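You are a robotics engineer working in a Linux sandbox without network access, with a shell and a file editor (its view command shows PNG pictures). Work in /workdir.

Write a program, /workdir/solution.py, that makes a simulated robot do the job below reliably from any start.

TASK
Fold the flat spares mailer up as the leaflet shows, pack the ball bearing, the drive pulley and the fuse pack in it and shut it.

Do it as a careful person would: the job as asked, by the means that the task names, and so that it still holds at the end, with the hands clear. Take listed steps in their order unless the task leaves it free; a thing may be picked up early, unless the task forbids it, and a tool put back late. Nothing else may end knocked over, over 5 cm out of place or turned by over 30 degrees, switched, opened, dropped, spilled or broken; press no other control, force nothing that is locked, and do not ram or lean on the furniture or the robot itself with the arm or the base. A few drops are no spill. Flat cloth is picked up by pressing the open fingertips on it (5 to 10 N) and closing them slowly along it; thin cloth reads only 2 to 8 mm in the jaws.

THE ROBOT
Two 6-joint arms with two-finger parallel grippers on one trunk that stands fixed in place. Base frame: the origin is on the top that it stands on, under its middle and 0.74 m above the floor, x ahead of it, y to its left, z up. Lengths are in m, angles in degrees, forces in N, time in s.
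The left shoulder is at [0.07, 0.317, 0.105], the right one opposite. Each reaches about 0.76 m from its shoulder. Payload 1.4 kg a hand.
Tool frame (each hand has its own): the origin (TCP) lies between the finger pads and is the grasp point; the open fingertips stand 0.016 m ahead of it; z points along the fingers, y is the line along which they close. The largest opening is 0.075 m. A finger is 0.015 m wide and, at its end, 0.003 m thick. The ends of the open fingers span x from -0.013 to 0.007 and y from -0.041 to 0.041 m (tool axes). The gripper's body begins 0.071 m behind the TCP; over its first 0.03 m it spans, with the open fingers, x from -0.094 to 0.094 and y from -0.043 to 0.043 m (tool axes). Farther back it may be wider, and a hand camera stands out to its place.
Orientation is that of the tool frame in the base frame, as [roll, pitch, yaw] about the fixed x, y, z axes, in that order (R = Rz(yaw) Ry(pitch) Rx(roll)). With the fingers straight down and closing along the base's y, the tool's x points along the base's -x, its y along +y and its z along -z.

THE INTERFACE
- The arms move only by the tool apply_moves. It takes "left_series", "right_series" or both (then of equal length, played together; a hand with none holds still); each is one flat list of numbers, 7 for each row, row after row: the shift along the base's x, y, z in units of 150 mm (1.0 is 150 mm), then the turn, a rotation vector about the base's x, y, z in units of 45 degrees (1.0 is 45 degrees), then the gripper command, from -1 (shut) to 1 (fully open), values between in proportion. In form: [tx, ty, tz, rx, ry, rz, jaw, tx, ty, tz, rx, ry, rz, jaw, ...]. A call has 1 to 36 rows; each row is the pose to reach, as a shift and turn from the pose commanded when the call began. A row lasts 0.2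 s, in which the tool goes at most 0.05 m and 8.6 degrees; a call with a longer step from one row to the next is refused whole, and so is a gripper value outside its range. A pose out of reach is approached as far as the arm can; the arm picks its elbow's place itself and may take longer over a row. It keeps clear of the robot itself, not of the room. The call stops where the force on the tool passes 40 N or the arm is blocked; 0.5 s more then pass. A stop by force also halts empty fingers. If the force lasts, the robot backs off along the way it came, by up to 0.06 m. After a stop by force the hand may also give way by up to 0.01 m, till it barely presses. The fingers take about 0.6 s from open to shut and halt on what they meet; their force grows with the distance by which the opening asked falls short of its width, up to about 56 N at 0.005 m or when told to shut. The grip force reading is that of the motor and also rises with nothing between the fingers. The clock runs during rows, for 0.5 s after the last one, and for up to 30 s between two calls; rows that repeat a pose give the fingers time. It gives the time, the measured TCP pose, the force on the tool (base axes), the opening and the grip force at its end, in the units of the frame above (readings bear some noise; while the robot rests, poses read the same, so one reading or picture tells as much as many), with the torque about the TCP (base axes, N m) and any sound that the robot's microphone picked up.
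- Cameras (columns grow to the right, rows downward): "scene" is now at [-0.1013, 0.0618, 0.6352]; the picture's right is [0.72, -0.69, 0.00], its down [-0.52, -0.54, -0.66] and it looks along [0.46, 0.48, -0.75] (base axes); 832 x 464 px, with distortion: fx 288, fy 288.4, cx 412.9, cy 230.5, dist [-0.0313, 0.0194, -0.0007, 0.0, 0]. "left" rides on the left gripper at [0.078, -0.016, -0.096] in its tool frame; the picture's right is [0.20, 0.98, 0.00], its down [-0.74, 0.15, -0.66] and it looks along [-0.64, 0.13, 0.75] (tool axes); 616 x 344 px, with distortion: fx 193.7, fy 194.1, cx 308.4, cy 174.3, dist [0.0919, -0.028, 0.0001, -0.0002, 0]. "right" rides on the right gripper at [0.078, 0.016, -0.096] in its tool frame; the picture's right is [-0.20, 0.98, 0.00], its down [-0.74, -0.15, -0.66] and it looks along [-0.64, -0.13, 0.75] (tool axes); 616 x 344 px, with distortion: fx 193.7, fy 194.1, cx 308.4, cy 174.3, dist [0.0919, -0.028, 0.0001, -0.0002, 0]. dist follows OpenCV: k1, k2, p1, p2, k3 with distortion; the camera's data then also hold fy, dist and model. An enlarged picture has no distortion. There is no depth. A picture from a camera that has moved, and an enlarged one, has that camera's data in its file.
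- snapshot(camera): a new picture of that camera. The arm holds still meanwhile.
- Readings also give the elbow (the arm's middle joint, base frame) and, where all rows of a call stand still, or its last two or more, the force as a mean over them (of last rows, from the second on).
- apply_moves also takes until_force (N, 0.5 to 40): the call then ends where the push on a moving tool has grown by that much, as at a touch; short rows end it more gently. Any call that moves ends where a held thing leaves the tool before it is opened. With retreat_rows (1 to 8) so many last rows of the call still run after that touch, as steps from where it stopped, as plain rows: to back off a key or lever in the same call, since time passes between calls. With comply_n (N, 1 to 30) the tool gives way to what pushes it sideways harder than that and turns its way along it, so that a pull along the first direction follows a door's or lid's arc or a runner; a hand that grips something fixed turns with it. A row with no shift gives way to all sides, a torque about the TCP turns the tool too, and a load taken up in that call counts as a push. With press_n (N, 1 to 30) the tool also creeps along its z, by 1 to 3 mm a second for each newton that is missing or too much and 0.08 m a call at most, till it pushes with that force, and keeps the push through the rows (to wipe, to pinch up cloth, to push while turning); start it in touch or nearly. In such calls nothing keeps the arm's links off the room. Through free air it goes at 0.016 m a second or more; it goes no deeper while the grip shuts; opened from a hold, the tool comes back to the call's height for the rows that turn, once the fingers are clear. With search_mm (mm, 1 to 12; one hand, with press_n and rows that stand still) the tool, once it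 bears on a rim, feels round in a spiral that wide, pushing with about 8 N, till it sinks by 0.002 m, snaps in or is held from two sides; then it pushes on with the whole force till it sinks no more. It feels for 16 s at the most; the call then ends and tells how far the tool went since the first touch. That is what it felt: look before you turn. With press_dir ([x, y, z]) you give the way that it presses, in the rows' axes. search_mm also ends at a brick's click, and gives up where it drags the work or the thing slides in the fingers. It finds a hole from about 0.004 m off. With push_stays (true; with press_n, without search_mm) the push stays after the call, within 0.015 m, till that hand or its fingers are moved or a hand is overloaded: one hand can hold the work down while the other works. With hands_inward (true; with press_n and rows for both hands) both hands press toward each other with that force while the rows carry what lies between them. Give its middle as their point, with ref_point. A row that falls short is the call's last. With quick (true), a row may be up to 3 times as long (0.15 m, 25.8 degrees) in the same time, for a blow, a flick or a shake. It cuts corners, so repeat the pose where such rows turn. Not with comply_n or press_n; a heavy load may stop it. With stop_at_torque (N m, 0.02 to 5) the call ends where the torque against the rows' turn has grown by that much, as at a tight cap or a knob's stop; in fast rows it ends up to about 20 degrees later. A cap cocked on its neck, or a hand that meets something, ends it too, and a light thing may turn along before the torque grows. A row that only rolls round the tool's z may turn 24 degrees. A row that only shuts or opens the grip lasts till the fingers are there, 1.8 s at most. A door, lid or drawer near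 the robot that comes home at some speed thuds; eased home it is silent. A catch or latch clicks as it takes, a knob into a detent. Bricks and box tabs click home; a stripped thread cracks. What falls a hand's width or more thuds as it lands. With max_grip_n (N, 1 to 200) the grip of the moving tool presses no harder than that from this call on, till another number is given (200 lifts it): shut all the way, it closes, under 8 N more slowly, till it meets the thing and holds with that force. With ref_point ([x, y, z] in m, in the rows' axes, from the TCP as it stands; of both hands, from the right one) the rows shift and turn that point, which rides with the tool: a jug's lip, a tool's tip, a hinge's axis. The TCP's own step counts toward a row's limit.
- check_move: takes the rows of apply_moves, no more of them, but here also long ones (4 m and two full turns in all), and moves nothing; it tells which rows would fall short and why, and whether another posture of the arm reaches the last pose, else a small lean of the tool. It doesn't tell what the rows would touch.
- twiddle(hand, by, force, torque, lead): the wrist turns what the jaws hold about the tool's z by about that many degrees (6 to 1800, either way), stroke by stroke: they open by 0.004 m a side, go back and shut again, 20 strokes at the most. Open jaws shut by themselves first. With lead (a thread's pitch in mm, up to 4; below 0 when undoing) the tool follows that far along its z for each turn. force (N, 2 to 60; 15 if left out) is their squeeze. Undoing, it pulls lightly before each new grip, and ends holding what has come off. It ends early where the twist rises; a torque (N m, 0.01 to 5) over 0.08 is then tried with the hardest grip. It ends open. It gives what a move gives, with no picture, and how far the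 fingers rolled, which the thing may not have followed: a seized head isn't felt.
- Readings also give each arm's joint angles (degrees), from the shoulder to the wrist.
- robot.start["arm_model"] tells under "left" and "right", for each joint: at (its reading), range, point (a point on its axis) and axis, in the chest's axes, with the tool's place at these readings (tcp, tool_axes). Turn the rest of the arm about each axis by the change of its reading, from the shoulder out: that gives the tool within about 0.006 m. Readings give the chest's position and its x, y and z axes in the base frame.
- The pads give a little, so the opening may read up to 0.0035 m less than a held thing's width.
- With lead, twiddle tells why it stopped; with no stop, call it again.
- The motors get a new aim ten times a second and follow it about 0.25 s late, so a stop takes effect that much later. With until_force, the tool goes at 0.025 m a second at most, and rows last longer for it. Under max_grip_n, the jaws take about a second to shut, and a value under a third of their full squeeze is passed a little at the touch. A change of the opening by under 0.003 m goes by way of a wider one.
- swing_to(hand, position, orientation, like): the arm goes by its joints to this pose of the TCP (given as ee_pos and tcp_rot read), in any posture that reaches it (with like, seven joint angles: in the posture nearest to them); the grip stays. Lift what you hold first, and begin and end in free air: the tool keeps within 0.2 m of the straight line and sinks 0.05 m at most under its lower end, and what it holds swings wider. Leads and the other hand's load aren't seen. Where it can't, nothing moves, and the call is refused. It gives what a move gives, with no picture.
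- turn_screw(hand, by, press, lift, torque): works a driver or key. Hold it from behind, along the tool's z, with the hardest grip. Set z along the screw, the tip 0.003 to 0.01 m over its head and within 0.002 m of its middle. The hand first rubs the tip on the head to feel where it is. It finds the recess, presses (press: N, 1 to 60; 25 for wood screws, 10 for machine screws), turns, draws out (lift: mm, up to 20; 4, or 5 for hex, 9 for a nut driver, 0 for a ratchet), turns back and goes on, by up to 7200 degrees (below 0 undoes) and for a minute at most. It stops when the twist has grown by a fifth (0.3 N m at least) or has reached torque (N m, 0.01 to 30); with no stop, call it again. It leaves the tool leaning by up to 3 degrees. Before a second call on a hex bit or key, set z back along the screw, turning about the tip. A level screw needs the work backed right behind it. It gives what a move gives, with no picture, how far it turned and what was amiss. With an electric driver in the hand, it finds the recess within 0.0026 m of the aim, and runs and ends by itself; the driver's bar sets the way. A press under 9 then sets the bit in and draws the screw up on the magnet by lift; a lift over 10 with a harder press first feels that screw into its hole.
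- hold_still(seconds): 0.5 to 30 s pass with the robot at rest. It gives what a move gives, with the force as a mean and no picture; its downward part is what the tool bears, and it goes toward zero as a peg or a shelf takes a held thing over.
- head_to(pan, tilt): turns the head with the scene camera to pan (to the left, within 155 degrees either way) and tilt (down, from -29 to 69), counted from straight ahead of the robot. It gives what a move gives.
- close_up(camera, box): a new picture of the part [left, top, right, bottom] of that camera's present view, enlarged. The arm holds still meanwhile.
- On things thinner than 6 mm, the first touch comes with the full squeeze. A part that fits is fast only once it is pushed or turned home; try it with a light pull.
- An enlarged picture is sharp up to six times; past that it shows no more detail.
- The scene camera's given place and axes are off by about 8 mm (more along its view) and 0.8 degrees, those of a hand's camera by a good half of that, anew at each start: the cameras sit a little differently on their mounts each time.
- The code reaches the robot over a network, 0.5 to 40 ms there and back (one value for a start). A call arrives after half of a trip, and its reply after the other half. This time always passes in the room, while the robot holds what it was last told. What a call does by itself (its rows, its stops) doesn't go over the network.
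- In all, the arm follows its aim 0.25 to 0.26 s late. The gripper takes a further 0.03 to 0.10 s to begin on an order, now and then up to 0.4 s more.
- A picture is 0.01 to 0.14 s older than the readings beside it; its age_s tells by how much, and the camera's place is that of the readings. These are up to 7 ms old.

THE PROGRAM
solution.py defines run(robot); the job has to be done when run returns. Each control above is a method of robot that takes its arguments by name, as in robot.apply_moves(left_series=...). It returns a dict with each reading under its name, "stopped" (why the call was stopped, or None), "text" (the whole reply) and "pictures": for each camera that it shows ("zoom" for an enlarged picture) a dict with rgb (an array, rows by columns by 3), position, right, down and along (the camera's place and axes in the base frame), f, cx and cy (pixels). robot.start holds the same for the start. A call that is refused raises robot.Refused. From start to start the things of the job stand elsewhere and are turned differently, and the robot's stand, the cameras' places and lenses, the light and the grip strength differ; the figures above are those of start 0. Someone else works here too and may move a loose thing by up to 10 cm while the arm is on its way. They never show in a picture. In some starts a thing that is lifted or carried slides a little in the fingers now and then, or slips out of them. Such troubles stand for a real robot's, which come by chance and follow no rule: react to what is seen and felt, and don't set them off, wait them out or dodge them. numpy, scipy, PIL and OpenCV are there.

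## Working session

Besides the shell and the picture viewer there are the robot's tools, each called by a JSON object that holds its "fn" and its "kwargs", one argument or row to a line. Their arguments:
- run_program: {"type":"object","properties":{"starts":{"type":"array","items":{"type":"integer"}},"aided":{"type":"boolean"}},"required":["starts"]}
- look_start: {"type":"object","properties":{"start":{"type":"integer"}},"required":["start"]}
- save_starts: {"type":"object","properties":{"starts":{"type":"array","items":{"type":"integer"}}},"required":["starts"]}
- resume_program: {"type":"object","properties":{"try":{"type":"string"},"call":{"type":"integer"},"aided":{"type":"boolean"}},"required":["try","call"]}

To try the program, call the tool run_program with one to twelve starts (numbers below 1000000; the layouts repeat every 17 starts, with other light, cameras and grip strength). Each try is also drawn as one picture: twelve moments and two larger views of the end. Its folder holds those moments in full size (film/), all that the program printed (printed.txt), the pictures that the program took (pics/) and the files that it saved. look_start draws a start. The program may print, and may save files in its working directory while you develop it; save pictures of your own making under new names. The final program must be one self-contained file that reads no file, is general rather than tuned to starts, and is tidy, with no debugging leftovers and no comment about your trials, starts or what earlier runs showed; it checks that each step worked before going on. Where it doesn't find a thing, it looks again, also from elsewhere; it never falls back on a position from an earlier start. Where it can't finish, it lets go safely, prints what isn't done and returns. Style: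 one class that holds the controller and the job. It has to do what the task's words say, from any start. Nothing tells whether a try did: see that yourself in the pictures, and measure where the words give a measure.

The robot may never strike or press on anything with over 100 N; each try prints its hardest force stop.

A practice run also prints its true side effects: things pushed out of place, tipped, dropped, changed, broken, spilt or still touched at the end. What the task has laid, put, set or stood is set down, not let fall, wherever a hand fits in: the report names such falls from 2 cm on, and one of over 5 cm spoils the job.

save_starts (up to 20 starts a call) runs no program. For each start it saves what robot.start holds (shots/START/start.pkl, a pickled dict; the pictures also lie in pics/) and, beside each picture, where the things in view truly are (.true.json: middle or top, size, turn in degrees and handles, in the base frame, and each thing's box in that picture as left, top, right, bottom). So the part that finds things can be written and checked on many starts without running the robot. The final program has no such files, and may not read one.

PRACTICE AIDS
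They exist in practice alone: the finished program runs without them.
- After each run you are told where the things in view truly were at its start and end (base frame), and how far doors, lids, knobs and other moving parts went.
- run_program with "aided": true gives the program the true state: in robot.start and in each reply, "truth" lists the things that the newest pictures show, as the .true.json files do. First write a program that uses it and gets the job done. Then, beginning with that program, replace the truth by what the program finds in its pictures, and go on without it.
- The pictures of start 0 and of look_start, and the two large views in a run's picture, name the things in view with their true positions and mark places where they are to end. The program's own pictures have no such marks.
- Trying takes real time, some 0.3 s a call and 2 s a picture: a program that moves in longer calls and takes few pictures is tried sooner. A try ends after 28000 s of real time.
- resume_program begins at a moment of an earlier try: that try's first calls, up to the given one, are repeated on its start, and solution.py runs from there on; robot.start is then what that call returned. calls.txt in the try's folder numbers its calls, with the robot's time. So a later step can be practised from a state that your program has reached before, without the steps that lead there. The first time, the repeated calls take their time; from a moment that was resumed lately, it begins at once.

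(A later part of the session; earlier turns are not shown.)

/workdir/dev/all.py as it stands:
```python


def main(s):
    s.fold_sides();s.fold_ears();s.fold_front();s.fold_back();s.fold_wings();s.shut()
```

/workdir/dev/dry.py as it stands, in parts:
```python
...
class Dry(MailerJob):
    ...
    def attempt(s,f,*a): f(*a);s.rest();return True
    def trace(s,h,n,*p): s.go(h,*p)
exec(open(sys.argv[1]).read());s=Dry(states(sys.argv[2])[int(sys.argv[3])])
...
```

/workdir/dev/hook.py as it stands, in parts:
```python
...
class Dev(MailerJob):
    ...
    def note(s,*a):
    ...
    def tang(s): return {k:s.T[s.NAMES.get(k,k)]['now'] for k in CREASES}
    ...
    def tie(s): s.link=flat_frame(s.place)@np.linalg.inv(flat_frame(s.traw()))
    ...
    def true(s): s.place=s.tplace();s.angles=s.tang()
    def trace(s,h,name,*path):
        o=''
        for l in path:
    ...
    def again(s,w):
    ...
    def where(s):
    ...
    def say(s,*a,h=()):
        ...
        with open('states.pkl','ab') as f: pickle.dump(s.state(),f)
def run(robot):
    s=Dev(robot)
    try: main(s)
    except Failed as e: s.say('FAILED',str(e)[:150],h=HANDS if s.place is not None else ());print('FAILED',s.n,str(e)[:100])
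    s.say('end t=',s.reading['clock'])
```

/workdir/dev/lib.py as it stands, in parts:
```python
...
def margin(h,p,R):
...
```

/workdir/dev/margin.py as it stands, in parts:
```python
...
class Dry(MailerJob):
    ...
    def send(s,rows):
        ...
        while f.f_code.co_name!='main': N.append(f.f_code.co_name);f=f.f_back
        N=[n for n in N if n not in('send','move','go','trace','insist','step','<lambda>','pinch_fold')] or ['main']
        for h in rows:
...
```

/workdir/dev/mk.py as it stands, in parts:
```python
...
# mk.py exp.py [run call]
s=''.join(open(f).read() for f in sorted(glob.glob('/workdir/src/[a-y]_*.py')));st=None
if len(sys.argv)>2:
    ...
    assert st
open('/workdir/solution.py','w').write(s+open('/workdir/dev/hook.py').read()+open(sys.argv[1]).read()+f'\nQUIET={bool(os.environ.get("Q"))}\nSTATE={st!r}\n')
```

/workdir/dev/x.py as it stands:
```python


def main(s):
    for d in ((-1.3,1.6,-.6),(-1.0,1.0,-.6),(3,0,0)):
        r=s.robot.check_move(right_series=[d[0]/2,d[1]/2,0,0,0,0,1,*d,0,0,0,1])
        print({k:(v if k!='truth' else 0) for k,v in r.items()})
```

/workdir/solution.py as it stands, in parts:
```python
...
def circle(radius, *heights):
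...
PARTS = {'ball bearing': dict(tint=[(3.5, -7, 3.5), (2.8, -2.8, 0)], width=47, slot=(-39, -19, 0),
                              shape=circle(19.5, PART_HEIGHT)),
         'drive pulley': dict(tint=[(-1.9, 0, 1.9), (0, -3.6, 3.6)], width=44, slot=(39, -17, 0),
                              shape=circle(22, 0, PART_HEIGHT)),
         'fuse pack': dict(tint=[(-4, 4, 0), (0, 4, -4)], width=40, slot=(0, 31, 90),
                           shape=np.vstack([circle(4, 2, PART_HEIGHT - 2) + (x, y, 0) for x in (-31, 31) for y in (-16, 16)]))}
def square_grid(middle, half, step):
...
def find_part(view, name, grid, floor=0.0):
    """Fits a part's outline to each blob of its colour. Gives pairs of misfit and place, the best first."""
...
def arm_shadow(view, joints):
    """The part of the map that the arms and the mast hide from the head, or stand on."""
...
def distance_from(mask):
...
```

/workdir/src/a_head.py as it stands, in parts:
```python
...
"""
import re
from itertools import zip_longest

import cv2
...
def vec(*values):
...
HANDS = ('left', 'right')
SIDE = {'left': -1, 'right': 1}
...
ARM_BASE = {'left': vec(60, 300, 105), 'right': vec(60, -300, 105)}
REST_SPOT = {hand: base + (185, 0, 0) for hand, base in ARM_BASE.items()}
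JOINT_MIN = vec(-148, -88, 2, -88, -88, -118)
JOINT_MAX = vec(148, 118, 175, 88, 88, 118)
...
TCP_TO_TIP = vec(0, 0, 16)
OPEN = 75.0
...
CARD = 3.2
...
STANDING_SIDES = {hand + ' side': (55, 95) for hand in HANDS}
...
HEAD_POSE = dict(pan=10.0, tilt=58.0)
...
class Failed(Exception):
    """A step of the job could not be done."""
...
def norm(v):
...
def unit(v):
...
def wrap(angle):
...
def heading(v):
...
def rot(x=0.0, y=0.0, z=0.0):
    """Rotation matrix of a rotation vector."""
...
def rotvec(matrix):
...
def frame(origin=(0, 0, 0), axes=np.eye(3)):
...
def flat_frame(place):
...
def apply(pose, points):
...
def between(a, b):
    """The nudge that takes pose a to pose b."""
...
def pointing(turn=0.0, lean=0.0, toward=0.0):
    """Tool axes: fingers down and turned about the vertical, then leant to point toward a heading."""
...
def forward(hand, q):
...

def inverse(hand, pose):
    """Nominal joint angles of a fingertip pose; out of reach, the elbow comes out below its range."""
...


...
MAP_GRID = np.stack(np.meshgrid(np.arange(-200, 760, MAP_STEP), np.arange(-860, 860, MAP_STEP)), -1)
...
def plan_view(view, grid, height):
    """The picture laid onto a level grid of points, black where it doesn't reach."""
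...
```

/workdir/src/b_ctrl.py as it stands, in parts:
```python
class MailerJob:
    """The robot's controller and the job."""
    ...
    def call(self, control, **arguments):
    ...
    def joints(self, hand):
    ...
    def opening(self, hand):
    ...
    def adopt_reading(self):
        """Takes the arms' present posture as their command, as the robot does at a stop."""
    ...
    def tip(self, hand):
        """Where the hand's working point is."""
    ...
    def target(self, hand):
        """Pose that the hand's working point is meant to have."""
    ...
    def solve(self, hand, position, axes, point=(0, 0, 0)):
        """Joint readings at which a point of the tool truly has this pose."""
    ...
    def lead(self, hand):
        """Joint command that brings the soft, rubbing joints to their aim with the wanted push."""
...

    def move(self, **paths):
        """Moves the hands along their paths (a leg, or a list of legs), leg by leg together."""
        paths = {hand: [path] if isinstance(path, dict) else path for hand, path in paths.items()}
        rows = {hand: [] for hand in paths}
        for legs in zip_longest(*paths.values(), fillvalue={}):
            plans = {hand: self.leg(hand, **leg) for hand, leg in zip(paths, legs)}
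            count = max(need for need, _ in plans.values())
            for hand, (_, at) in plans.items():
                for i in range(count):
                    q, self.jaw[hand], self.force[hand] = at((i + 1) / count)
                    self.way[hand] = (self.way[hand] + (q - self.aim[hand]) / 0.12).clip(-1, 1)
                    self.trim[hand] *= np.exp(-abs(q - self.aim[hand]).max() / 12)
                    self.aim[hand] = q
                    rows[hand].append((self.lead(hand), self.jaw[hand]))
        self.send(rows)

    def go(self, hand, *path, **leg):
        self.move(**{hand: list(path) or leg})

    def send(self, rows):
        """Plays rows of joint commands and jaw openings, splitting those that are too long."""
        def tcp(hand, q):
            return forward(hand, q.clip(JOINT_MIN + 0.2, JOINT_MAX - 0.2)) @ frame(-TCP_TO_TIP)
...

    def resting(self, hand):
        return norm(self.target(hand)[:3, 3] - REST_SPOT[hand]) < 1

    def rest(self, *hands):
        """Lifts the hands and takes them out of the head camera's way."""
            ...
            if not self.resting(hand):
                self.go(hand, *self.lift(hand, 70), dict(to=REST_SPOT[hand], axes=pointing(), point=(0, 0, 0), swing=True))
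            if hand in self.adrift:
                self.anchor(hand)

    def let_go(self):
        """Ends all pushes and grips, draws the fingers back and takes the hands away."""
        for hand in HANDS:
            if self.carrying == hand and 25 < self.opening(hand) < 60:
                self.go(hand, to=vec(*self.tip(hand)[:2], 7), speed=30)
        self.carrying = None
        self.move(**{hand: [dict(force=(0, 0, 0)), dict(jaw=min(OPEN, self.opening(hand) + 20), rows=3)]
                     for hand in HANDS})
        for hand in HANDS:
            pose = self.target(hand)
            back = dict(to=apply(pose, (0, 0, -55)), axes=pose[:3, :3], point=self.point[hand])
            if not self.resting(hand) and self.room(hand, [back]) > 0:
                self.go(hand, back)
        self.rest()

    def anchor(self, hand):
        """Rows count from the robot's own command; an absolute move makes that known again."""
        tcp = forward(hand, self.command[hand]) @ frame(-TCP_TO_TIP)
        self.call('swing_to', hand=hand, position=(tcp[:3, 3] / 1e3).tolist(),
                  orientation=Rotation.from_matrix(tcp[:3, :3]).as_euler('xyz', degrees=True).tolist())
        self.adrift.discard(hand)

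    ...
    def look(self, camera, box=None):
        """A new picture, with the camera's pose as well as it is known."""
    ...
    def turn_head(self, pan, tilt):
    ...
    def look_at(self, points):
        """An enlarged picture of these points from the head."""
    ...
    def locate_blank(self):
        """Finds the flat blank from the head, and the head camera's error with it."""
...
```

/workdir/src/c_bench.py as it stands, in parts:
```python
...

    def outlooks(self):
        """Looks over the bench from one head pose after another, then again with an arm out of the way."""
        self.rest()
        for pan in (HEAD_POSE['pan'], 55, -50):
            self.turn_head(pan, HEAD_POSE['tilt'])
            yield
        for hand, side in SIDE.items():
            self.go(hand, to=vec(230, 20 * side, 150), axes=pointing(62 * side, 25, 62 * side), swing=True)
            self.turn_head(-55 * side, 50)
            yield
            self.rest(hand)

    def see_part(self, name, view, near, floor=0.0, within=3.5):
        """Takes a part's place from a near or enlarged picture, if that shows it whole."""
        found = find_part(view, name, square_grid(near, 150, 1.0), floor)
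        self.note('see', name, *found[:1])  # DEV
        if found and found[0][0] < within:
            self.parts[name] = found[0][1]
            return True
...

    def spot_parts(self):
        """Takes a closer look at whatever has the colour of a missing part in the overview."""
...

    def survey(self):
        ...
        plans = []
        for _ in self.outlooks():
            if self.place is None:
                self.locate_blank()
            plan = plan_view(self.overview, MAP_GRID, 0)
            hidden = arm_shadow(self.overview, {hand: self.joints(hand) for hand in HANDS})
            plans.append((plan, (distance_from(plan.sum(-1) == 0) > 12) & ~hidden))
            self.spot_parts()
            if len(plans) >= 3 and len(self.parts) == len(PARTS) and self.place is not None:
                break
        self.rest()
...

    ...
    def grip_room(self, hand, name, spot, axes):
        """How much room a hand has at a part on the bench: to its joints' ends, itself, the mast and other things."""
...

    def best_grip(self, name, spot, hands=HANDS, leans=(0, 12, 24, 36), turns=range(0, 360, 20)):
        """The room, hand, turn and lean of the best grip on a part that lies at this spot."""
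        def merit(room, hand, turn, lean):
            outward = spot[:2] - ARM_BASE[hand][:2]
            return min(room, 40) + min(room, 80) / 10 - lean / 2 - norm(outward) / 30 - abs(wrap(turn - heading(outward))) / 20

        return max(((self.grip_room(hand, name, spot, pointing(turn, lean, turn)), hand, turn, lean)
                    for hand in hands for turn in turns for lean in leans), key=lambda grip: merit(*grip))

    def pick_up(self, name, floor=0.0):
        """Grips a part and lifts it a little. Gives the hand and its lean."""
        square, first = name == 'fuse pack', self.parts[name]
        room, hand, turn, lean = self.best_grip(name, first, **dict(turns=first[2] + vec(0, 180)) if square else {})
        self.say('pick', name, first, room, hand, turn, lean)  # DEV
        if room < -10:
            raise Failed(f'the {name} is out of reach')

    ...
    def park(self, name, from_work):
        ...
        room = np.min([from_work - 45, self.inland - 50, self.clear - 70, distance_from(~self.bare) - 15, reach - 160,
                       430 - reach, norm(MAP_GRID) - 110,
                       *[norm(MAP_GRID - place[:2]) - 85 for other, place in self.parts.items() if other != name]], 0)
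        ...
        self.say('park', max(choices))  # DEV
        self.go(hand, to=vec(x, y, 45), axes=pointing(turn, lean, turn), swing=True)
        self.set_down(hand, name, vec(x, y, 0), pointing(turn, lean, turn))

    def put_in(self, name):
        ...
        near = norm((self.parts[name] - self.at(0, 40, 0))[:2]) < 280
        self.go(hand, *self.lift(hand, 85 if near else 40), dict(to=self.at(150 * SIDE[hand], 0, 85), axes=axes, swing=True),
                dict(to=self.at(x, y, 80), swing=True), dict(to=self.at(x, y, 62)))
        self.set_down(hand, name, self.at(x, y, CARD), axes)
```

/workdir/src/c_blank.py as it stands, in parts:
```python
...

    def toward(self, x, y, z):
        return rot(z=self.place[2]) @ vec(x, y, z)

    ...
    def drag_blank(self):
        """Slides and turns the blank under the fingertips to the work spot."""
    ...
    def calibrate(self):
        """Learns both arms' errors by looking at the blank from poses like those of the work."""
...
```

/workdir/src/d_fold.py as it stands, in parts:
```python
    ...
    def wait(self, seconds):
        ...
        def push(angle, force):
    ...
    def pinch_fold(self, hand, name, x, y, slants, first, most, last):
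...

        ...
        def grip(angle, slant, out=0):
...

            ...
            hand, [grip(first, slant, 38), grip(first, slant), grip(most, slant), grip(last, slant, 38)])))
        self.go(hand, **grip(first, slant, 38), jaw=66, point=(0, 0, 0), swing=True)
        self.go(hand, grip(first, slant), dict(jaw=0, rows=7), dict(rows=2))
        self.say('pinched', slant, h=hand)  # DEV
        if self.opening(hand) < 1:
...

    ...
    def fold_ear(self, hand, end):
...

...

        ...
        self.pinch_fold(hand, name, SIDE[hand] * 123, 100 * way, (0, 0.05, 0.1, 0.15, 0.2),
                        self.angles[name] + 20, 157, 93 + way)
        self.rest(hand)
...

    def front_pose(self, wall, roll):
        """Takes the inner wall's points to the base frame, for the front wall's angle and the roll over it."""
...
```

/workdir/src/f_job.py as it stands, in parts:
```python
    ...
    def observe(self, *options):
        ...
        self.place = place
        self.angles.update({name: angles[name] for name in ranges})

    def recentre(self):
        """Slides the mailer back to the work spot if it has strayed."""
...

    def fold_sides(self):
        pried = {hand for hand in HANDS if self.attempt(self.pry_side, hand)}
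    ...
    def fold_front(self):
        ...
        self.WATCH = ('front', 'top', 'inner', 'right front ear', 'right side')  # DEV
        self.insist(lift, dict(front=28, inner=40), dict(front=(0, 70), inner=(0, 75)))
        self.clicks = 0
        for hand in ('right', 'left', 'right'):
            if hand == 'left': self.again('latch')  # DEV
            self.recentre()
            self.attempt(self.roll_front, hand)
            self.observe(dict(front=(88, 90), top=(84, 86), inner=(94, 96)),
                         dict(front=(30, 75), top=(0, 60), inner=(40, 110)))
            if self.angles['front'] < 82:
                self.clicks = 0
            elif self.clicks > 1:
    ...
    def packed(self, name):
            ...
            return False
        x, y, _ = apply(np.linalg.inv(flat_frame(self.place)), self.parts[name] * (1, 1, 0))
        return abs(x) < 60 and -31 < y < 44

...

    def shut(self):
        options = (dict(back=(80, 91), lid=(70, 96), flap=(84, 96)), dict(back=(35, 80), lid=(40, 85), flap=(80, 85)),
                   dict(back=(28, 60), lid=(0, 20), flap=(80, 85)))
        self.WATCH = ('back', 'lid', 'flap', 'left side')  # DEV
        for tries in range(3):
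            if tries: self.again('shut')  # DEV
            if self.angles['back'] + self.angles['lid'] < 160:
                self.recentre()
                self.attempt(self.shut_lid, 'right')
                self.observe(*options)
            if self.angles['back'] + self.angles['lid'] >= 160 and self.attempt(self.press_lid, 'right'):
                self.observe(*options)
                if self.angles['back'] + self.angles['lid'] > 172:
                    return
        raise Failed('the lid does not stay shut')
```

View /workdir/shots/12/pics/000_scene.png

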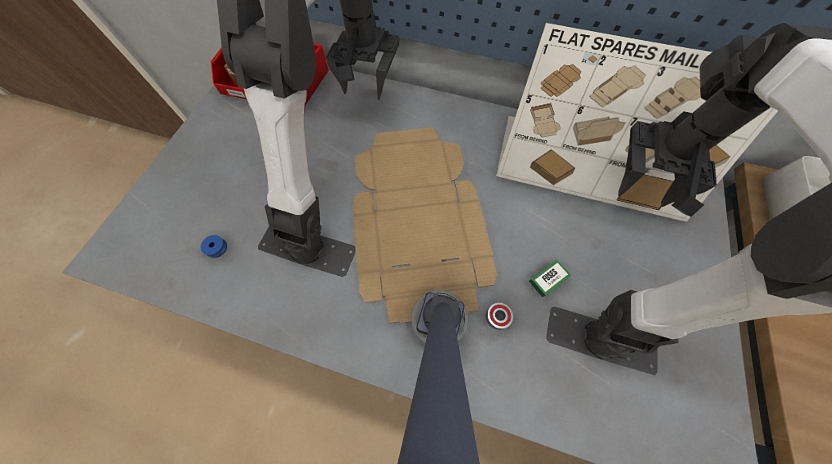

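```bash
cd /workdir; cp -r src /tmp/src_076; cat > /tmp/ed.py <<'E'
import re,sys
def sub(f,a,b,n=1):
    p='/workdir/'+f;s=open(p).read();assert s.count(a)>=1 and (n==0 or s.count(a)==n),(f,a,s.count(a));open(p,'w').write(s.replace(a,b))
def method(f,name,new):
    p='/workdir/'+f;s=open(p).read();m=re.search(r'^( *)def '+name+r'\(.*?(?=^\n*\1(?:def |# ---)|^\n\n\S|\Z)',s,re.S|re.M);assert m,name
    open(p,'w').write(s[:m.start()]+new.strip('\n')+'\n'*bool(new)+s[m.end():])
E
cp /tmp/ed.py dev/ed.py
cat > /tmp/e1.py <<'E'
exec(open('/workdir/dev/ed.py').read())
sub('src/a_head.py','import re\n','import re\nfrom contextlib import suppress\n')
sub('src/a_head.py','def inverse(hand, pose):','''def tcp_pose(hand, q):
    return forward(hand, q.clip(JOINT_MIN + 0.2, JOINT_MAX - 0.2)) @ frame(-TCP_TO_TIP)


def inverse(hand, pose):''')
f='src/b_ctrl.py'
method(f,'send','''
    def ease(self, hand, *path):
        """Goes leg by leg, letting the soft joints and the card catch up after each."""
        for leg in path:
            self.go(hand, leg)

    def series(self, hand, rows):
        """Rows of joint commands and jaw openings, as the robot takes them."""
        origin, numbers = tcp_pose(hand, self.command[hand]), []
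        for q, jaw in rows:
            pose = tcp_pose(hand, q)
            numbers += [*(pose - origin)[:3, 3] / 150, *rotvec(pose[:3, :3] @ origin[:3, :3].T) / 45,
                        np.clip(2 * jaw / OPEN - 1, -1, 1)]
        return [float(number) for number in numbers]

    def passable(self, hand, *legs):
        """Whether the arm can swing through these poses and keep well clear of the robot itself."""
        stops = [self.command[hand]] + [self.solve(hand, leg['to'] - 14 * unit(leg['to'] * (1, 1, 0)), leg['axes'])
                                        for leg in legs]
        rows = [(q, self.jaw[hand]) for a, b in zip(stops, stops[1:]) for q in np.linspace(a, b, 36 // len(legs))[1:]]
        return 'would meet' not in self.call('check_move', **{hand + '_series': self.series(hand, rows)})['text']

    def send(self, rows):
        """Plays rows of joint commands and jaw openings, splitting those that are too long."""
        fine, last = [], {hand: self.command[hand] for hand in rows}
        for row in zip(*rows.values()):
            steps = [between(tcp_pose(hand, last[hand]), tcp_pose(hand, q)) for hand, (q, _) in zip(rows, row)]
            parts = 1 + int(max(max(norm(step[:3]) / 48, norm(step[3:]) / 8.3) for step in steps))
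            fine += [{hand: (last[hand] + (q - last[hand]) * (i + 1) / parts, jaw)
                      for hand, (q, jaw) in zip(rows, row)} for i in range(parts)]
            last = {hand: q for hand, (q, _) in zip(rows, row)}
        while fine:
            batch = fine[:36]
            reply = self.call('apply_moves', **{hand + '_series': self.series(hand, [row[hand] for row in batch])
                                                for hand in batch[0]})
            self.command.update({hand: q for hand, (q, _) in batch[-1].items()})
            gave_way = re.search(r'row (\\d+).*held thing left', reply['stopped'] or '')
            if gave_way and not self.carrying:
                # Card that yields between the fingers ends a call too: take up the rows again.
                standing = {hand: (self.command[hand], self.jaw[hand]) for hand in HANDS}
                self.command, self.adrift = {hand: self.joints(hand) for hand in HANDS}, set(HANDS)
                return self.send({hand: [row.get(hand, standing[hand]) for row in fine[int(gave_way[1]) - 1:]]
                                  for hand in HANDS})
            if reply['stopped'] or 'out of reach' in reply['text']:
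                self.adopt_reading()
                raise Failed(reply['stopped'] or 'a hand fell short of its path')
            fine = fine[36:]
''')
method(f,'move','''
    def move(self, **paths):
        """Moves the hands along their paths (a leg, or a list of legs), leg by leg together."""
        paths = {hand: [path] if isinstance(path, dict) else path for hand, path in paths.items()}
        rows = {hand: [] for hand in paths}
        before = [dict(state) for state in (self.aim, self.jaw, self.force, self.way)]
        for legs in zip_longest(*paths.values(), fillvalue={}):
            try:
                plans = {hand: self.leg(hand, **leg) for hand, leg in zip(paths, legs)}
            except Failed:
                self.aim, self.jaw, self.force, self.way = before
                raise
            count = max(need for need, _ in plans.values())
            for hand, (_, at) in plans.items():
                for i in range(count):
                    q, self.jaw[hand], self.force[hand] = at((i + 1) / count)
                    self.way[hand] = (self.way[hand] + (q - self.aim[hand]) / 0.12).clip(-1, 1)
                    self.trim[hand] *= np.exp(-abs(q - self.aim[hand]).max() / 12)
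                    self.aim[hand] = q
                    rows[hand].append((self.lead(hand), self.jaw[hand]))
        self.send(rows)
''')
sub(f,'''                self.go(hand, *self.lift(hand, 70), dict(to=REST_SPOT[hand], axes=pointing(), point=(0, 0, 0), swing=True))
''','''                self.go(hand, *self.lift(hand, 70), dict(self.home(hand), point=(0, 0, 0)))
''')
sub(f,'''    def resting(self, hand):''','''    def home(self, hand):
        return dict(to=REST_SPOT[hand], axes=pointing(), swing=True)

    def swing_round(self, hand, **leg):
        """Swings to a pose, by way of the resting spot if the direct way would meet the robot itself."""
        self.go(hand, *[] if self.passable(hand, leg) else [self.home(hand)], dict(leg, swing=True))

    def resting(self, hand):''')
method(f,'let_go','''
    def let_go(self):
        """Puts down what is carried, ends all pushes and grips, and takes the hands away as far as it can."""
        spare = suppress(Failed, self.robot.Refused)
        hand, self.carrying = self.carrying, None
        if hand and 25 < self.opening(hand) < 60:
            with spare:
                self.go(hand, to=vec(*self.tip(hand)[:2], 7), speed=30)
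        for hand in HANDS:
            with spare:
                self.go(hand, dict(force=(0, 0, 0)), dict(jaw=min(OPEN, self.opening(hand) + 20), rows=3))
        for hand in HANDS:
            pose = self.target(hand)
            back = dict(to=apply(pose, (0, 0, -55)), axes=pose[:3, :3], point=self.point[hand])
            if not self.resting(hand) and self.room(hand, [back]) > 0:
                with spare:
                    self.go(hand, back)
        for hand in 2 * sorted(HANDS, key=lambda hand: -self.target(hand)[2, 3]):
            with spare:
                self.rest(hand)
''')
# folds
f='src/d_fold.py'
s=open('/workdir/'+f).read();s=re.sub(r"self\.trace\(hand, (?:'\w+'|name), ","self.ease(hand, ",s);open('/workdir/'+f,'w').write(s)
sub(f,'''        self.ease(hand, push(142, 9), push(149, 11.5))
        self.wait(12)
''','''        self.ease(hand, push(142, 9), push(149, 11))
        for _ in range(10):
            x, _, z = self.in_box(self.tip(hand))
            short = 147 - heading((side * x - 91.5, z - CARD / 2))
            self.note('short', short, self.T and self.tang()[name])  # DEV
            self.go(hand, dict(push(149, np.clip(9.5 + 0.6 * short, 7, 12.5)), rows=3))
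''')
sub(f,'''        self.go(hand, **grip(first, slant, 38), jaw=66, point=(0, 0, 0), swing=True)
        self.go(hand, grip(first, slant), dict(jaw=0, rows=7), dict(rows=2))
''','''        outside, astride = (dict(grip(first, slant), to=grip(min(first, self.angles[name] + 25), slant, out)['to'])
                            for out in (38, 0))
        self.go(hand, **outside, jaw=66, point=(0, 0, 0), swing=True)
        self.go(hand, astride, dict(grip(first, slant), jaw=0, rows=7), dict(rows=2))
''')
sub(f,"self.angles[name] + 20, 157, 93 + way)","max(4, self.angles[name] + 20), 157, 93 + way)")
sub(f,'''    def front_pose(self, wall, roll):''','''    def straighten_side(self, hand):
        angle = self.angles[hand + ' side']
        self.go(hand, dict(self.side_grip(hand, angle, 0, -20), jaw=50, point=(0, 0, 0), swing=True),
                self.side_grip(hand, angle, 0, 18), dict(jaw=0, rows=4), self.side_grip(hand, 94, 0, 18), dict(rows=15),
                dict(jaw=25, rows=3), self.side_grip(hand, 92, 0, -20))

    def front_pose(self, wall, roll):''')
sub('src/c_blank.py','''    def toward(self, x, y, z):''','''    def in_box(self, point):
        return apply(np.linalg.inv(flat_frame(self.place)), point)

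    def toward(self, x, y, z):''')
# bench
f='src/c_bench.py'
method(f,'outlooks','''
    def outlooks(self):
        """Gives one camera after another to look over the bench with: the head, past each arm in turn, then the hands."""
        self.rest()
        for pan in (HEAD_POSE['pan'], 55, -50):
            self.turn_head(pan, HEAD_POSE['tilt'])
            yield 'scene'
        for hand, side in SIDE.items():
            self.go(hand, to=vec(250, 100 * side, 125), axes=pointing(65 * side, 15, 65 * side), swing=True)
            self.turn_head(-50 * side, 48)
            yield 'scene'
            self.rest(hand)
        for hand, side in SIDE.items():
            for turn in (0, 35 * side, -35 * side):
                self.go(hand, to=ARM_BASE[hand] + rot(z=turn) @ (215, 0, 30), axes=pointing(turn), jaw=0, swing=True)
                yield hand
            self.rest(hand)
''')
method(f,'spot_parts','''
    def spot_parts(self, camera):
        """Takes a closer look at whatever has the colour of a missing part."""
        view = self.overview if camera == 'scene' else self.look(camera)
        for name in [name for name in PARTS if name not in self.parts]:
            tried = []
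            for _, place in find_part(view, name, square_grid(vec(250, 0), 850, 2.5)):
                if len(tried) < 3 and all(norm((place - other)[:2]) > 50 for other in tried):
                    tried.append(place)
                    closer = self.look_at(apply(flat_frame(place), circle(75, 9))) if camera == 'scene' else view
                    if self.see_part(name, closer, place):
                        break
''')
sub(f,'''        for _ in self.outlooks():
            if self.place is None:
                self.locate_blank()
            plan = plan_view(self.overview, MAP_GRID, 0)
            hidden = arm_shadow(self.overview, {hand: self.joints(hand) for hand in HANDS})
            plans.append((plan, (distance_from(plan.sum(-1) == 0) > 12) & ~hidden))
            self.spot_parts()
            if len(plans) >= 3 and len(self.parts) == len(PARTS) and self.place is not None:
''','''        for camera in self.outlooks():
            if camera == 'scene':
                if self.place is None:
                    self.locate_blank()
                plan = plan_view(self.overview, MAP_GRID, 0)
                hidden = arm_shadow(self.overview, {hand: self.joints(hand) for hand in HANDS})
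                plans.append((plan, (distance_from(plan.sum(-1) == 0) > 12) & ~hidden))
            self.spot_parts(camera)
            if len(plans) == 5 and len(self.parts) == len(PARTS):
''')
sub(f,'''        for _ in self.outlooks():
            self.spot_parts()
''','''        for camera in self.outlooks():
            self.spot_parts(camera)
''')
method(f,'best_grip','''
    def best_grip(self, name, spot, hands=HANDS, leans=(0, 12, 24, 36), turns=range(0, 360, 20)):
        """The room, hand, turn and lean of the best grip on a part that lies at this spot."""
        def merit(room, hand, turn, lean):
            outward = spot[:2] - ARM_BASE[hand][:2]
            return (min(room, 40) + min(room, 80) / 10 - lean / 2 - norm(outward) / 30
                    - abs(wrap(turn - heading(outward))) / 20)

        grips = [(self.grip_room(hand, name, spot, pointing(turn, lean, turn)), hand, turn, lean)
                 for hand in hands for turn in turns for lean in leans]
        for room, hand, turn, lean in sorted(grips, key=lambda grip: -merit(*grip))[:10]:
            way_down = [dict(to=vec(*spot[:2], z), axes=pointing(turn, lean, turn)) for z in (80, 0)]
            if self.passable(hand, self.home(hand), *way_down):
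                return room, hand, turn, lean
        return -np.inf, hand, turn, lean
''')
sub(f,"430 - reach, norm(MAP_GRID) - 110,","430 - reach, norm(MAP_GRID) - 135, MAP_GRID[..., 0] - 10,")
sub(f,"        self.go(hand, to=vec(x, y, 45), axes=pointing(turn, lean, turn), swing=True)\n","        self.swing_round(hand, to=vec(x, y, 45), axes=pointing(turn, lean, turn))\n")
sub(f,'''        self.go(hand, *self.lift(hand, 85 if near else 40), dict(to=self.at(150 * SIDE[hand], 0, 85), axes=axes, swing=True),
                dict(to=self.at(x, y, 80), swing=True), dict(to=self.at(x, y, 62)))
''','''        self.go(hand, *self.lift(hand, 80 if near else 40))
        self.swing_round(hand, to=self.at(150 * SIDE[hand], 0, 80), axes=axes)
        self.go(hand, dict(to=self.at(x, y, 78), swing=True), dict(to=self.at(x, y, 62)))
''')
f='src/f_job.py'
sub(f,'''        self.angles.update({name: angles[name] for name in ranges})
''','''        self.angles.update({name: angles[name] for name in ranges})
        return ranges
''')
sub(f,"        x, y, _ = apply(np.linalg.inv(flat_frame(self.place)), self.parts[name] * (1, 1, 0))\n","        x, y, _ = self.in_box(self.parts[name] * (1, 1, 0))\n")
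sub(f,'''            if hand == 'left': self.again('latch')  # DEV
            self.recentre()
''','''            if hand == 'left': self.again('latch')  # DEV
            self.recentre()
            for leaning in [hand for hand in HANDS if self.angles[hand + ' side'] < 80]:
                self.say('straighten', leaning)  # DEV
                self.attempt(self.straighten_side, leaning)
                self.observe(STANDING_SIDES)
''')
sub(f,"dict(front=(0, 70), inner=(0, 75)))","dict(STANDING_SIDES, front=(0, 70), inner=(0, 75)))")
sub(f,"dict(front=(30, 75), top=(0, 60), inner=(40, 110)))","dict(STANDING_SIDES, front=(30, 75), top=(0, 60), inner=(40, 110)))")
method(f,'shut','''
    def shut(self):
        def lid_is_down():
            down = dict(back=(80, 91), lid=(70, 96), flap=(84, 96))
            return down is self.observe(down, dict(back=(35, 75), lid=(40, 85), flap=(80, 85)),
                                        dict(back=(28, 60), lid=(0, 35), flap=(80, 85)))

        self.WATCH = ('back', 'lid', 'flap', 'left side', 'right side')  # DEV
        tucked = False
        for tries in range(4):
            if tries: self.again('shut')  # DEV
            if not tucked:
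                self.recentre()
                self.attempt(self.shut_lid, 'right')
                if not lid_is_down():
                    continue
            pressed = self.attempt(self.press_lid, 'right')
            tucked = lid_is_down()
            if pressed and tucked and self.angles['back'] + self.angles['lid'] > 168:
                return
        raise Failed('the lid does not stay shut')

    def work(self):
        """Does the stages in their order. If one can't be done, lets go and tells what is left."""
        stages = {'finding the things': self.survey, 'laying out the blank': self.lay_out,
                  'the sides': self.fold_sides, 'the ears': self.fold_ears, 'the front wall': self.fold_front,
                  'the back wall and the flap': self.fold_back, 'the wings': self.fold_wings,
                  'packing the parts': self.pack, 'shutting the lid': self.shut}
        for done, stage in enumerate(stages.values()):
            if done < self.FROM: continue  # DEV
            try:
                stage()
                self.say('OK', done, stage.__name__)  # DEV
            except (Failed, self.robot.Refused) as trouble:
                self.say('FAILED', str(trouble)[:150])  # DEV
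                self.let_go()
                print(f'Stopped: {trouble}. Not done: {", ".join(list(stages)[done:])}.')
                return
        print('The mailer is folded, packed and shut.')
''')
sub(f,'''    def fold_sides(self):''','''    def lay_out(self):
        self.clear_spot()
        self.say('cleared')  # DEV
        self.drag_blank()
        self.say('dragged')  # DEV
        self.calibrate()
        self.drag_blank()
        if self.T: self.tie()  # DEV

    def fold_sides(self):''')
f='dev/hook.py'
sub(f,"    def trace(s,h,name,*path):\n        o=''","    FROM=0;PANEL='base'\n    def ease(s,h,*path):\n        if not s.T: return super().ease(h,*path)\n        o='';name=s.PANEL")
sub('dev/dry.py',"def trace(s,h,n,*p): s.go(h,*p)","def ease(s,h,*p): s.go(h,*p)\n    T=None\n    def passable(s,*a): return True")
sub('dev/margin.py',"def trace(s,h,n,*p): s.go(h,*p)","def ease(s,h,*p): s.go(h,*p)\n    def tang(s): return s.angles")
sub('dev/margin.py',"'trace',","'ease',")
sub('dev/dry.py',"    T=None\n","    def tang(s): return s.angles\n")
E
python3 /tmp/e1.py
cat > dev/full.py <<'E'


ONCE=False
def main(s):
    s.FROM=int(os.environ.get('FROM',FIRST));s.work()
    if s.T: s.where()
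E
sed -i "s/int(os.environ.get('FROM',FIRST))/FIRST/" dev/full.py
sed -i 's/\\nQUIET=/\\nFIRST={int(os.environ.get("FROM",0))}\\nQUIET=/' dev/mk.py
cat > dev/final.py <<'E'
# builds the final solution.py
import glob,re
s=''.join(open(f).read() for f in sorted(glob.glob('/workdir/src/[a-y]_*.py')))
s=''.join(l for l in s.splitlines(True) if '# DEV' not in l)
s=re.sub(r'(\S)\n(    # -----)',r'\1\n\n\2',s)
s=s.rstrip('\n')+'\n\n\ndef run(robot):\n    MailerJob(robot).work()\n'
assert not re.search(r'self\.(say|note|again|WATCH|T|tie|compare|drawmap)\b',s)
compile(s,'solution.py','exec');open('/workdir/solution.py','w').write(s);print(len(s.splitlines()),'lines',max(map(len,s.splitlines())))
E
python3 dev/final.py; python3 dev/margin.py dev/all.py 280,15,-90 2>&1 | tail -3; Q=1 python3 dev/mk.py dev/full.py; tail -4 solution.py
```

```text
1629 lines 134
  File "<string>", line 4, in main
  File "<string>", line 1639, in shut
AttributeError: 'Dry' object has no attribute 'again'

FIRST=0
QUIET=True
STATE=None
```

```bash
cd /workdir; sed -i "s/^\(        if 'back' in r and 'lid' not in r: .*\)$/\1\n        return r/" dev/margin.py dev/dry.py; python3 dev/margin.py dev/all.py 280,15,-90 2>&1 | tail -3; nproc
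```

```text
280,15,-90 t=637 _ears.foldear:l6(j6) _ears.foldear:r7(j-6) front.slipund:r7(j3)
2
```

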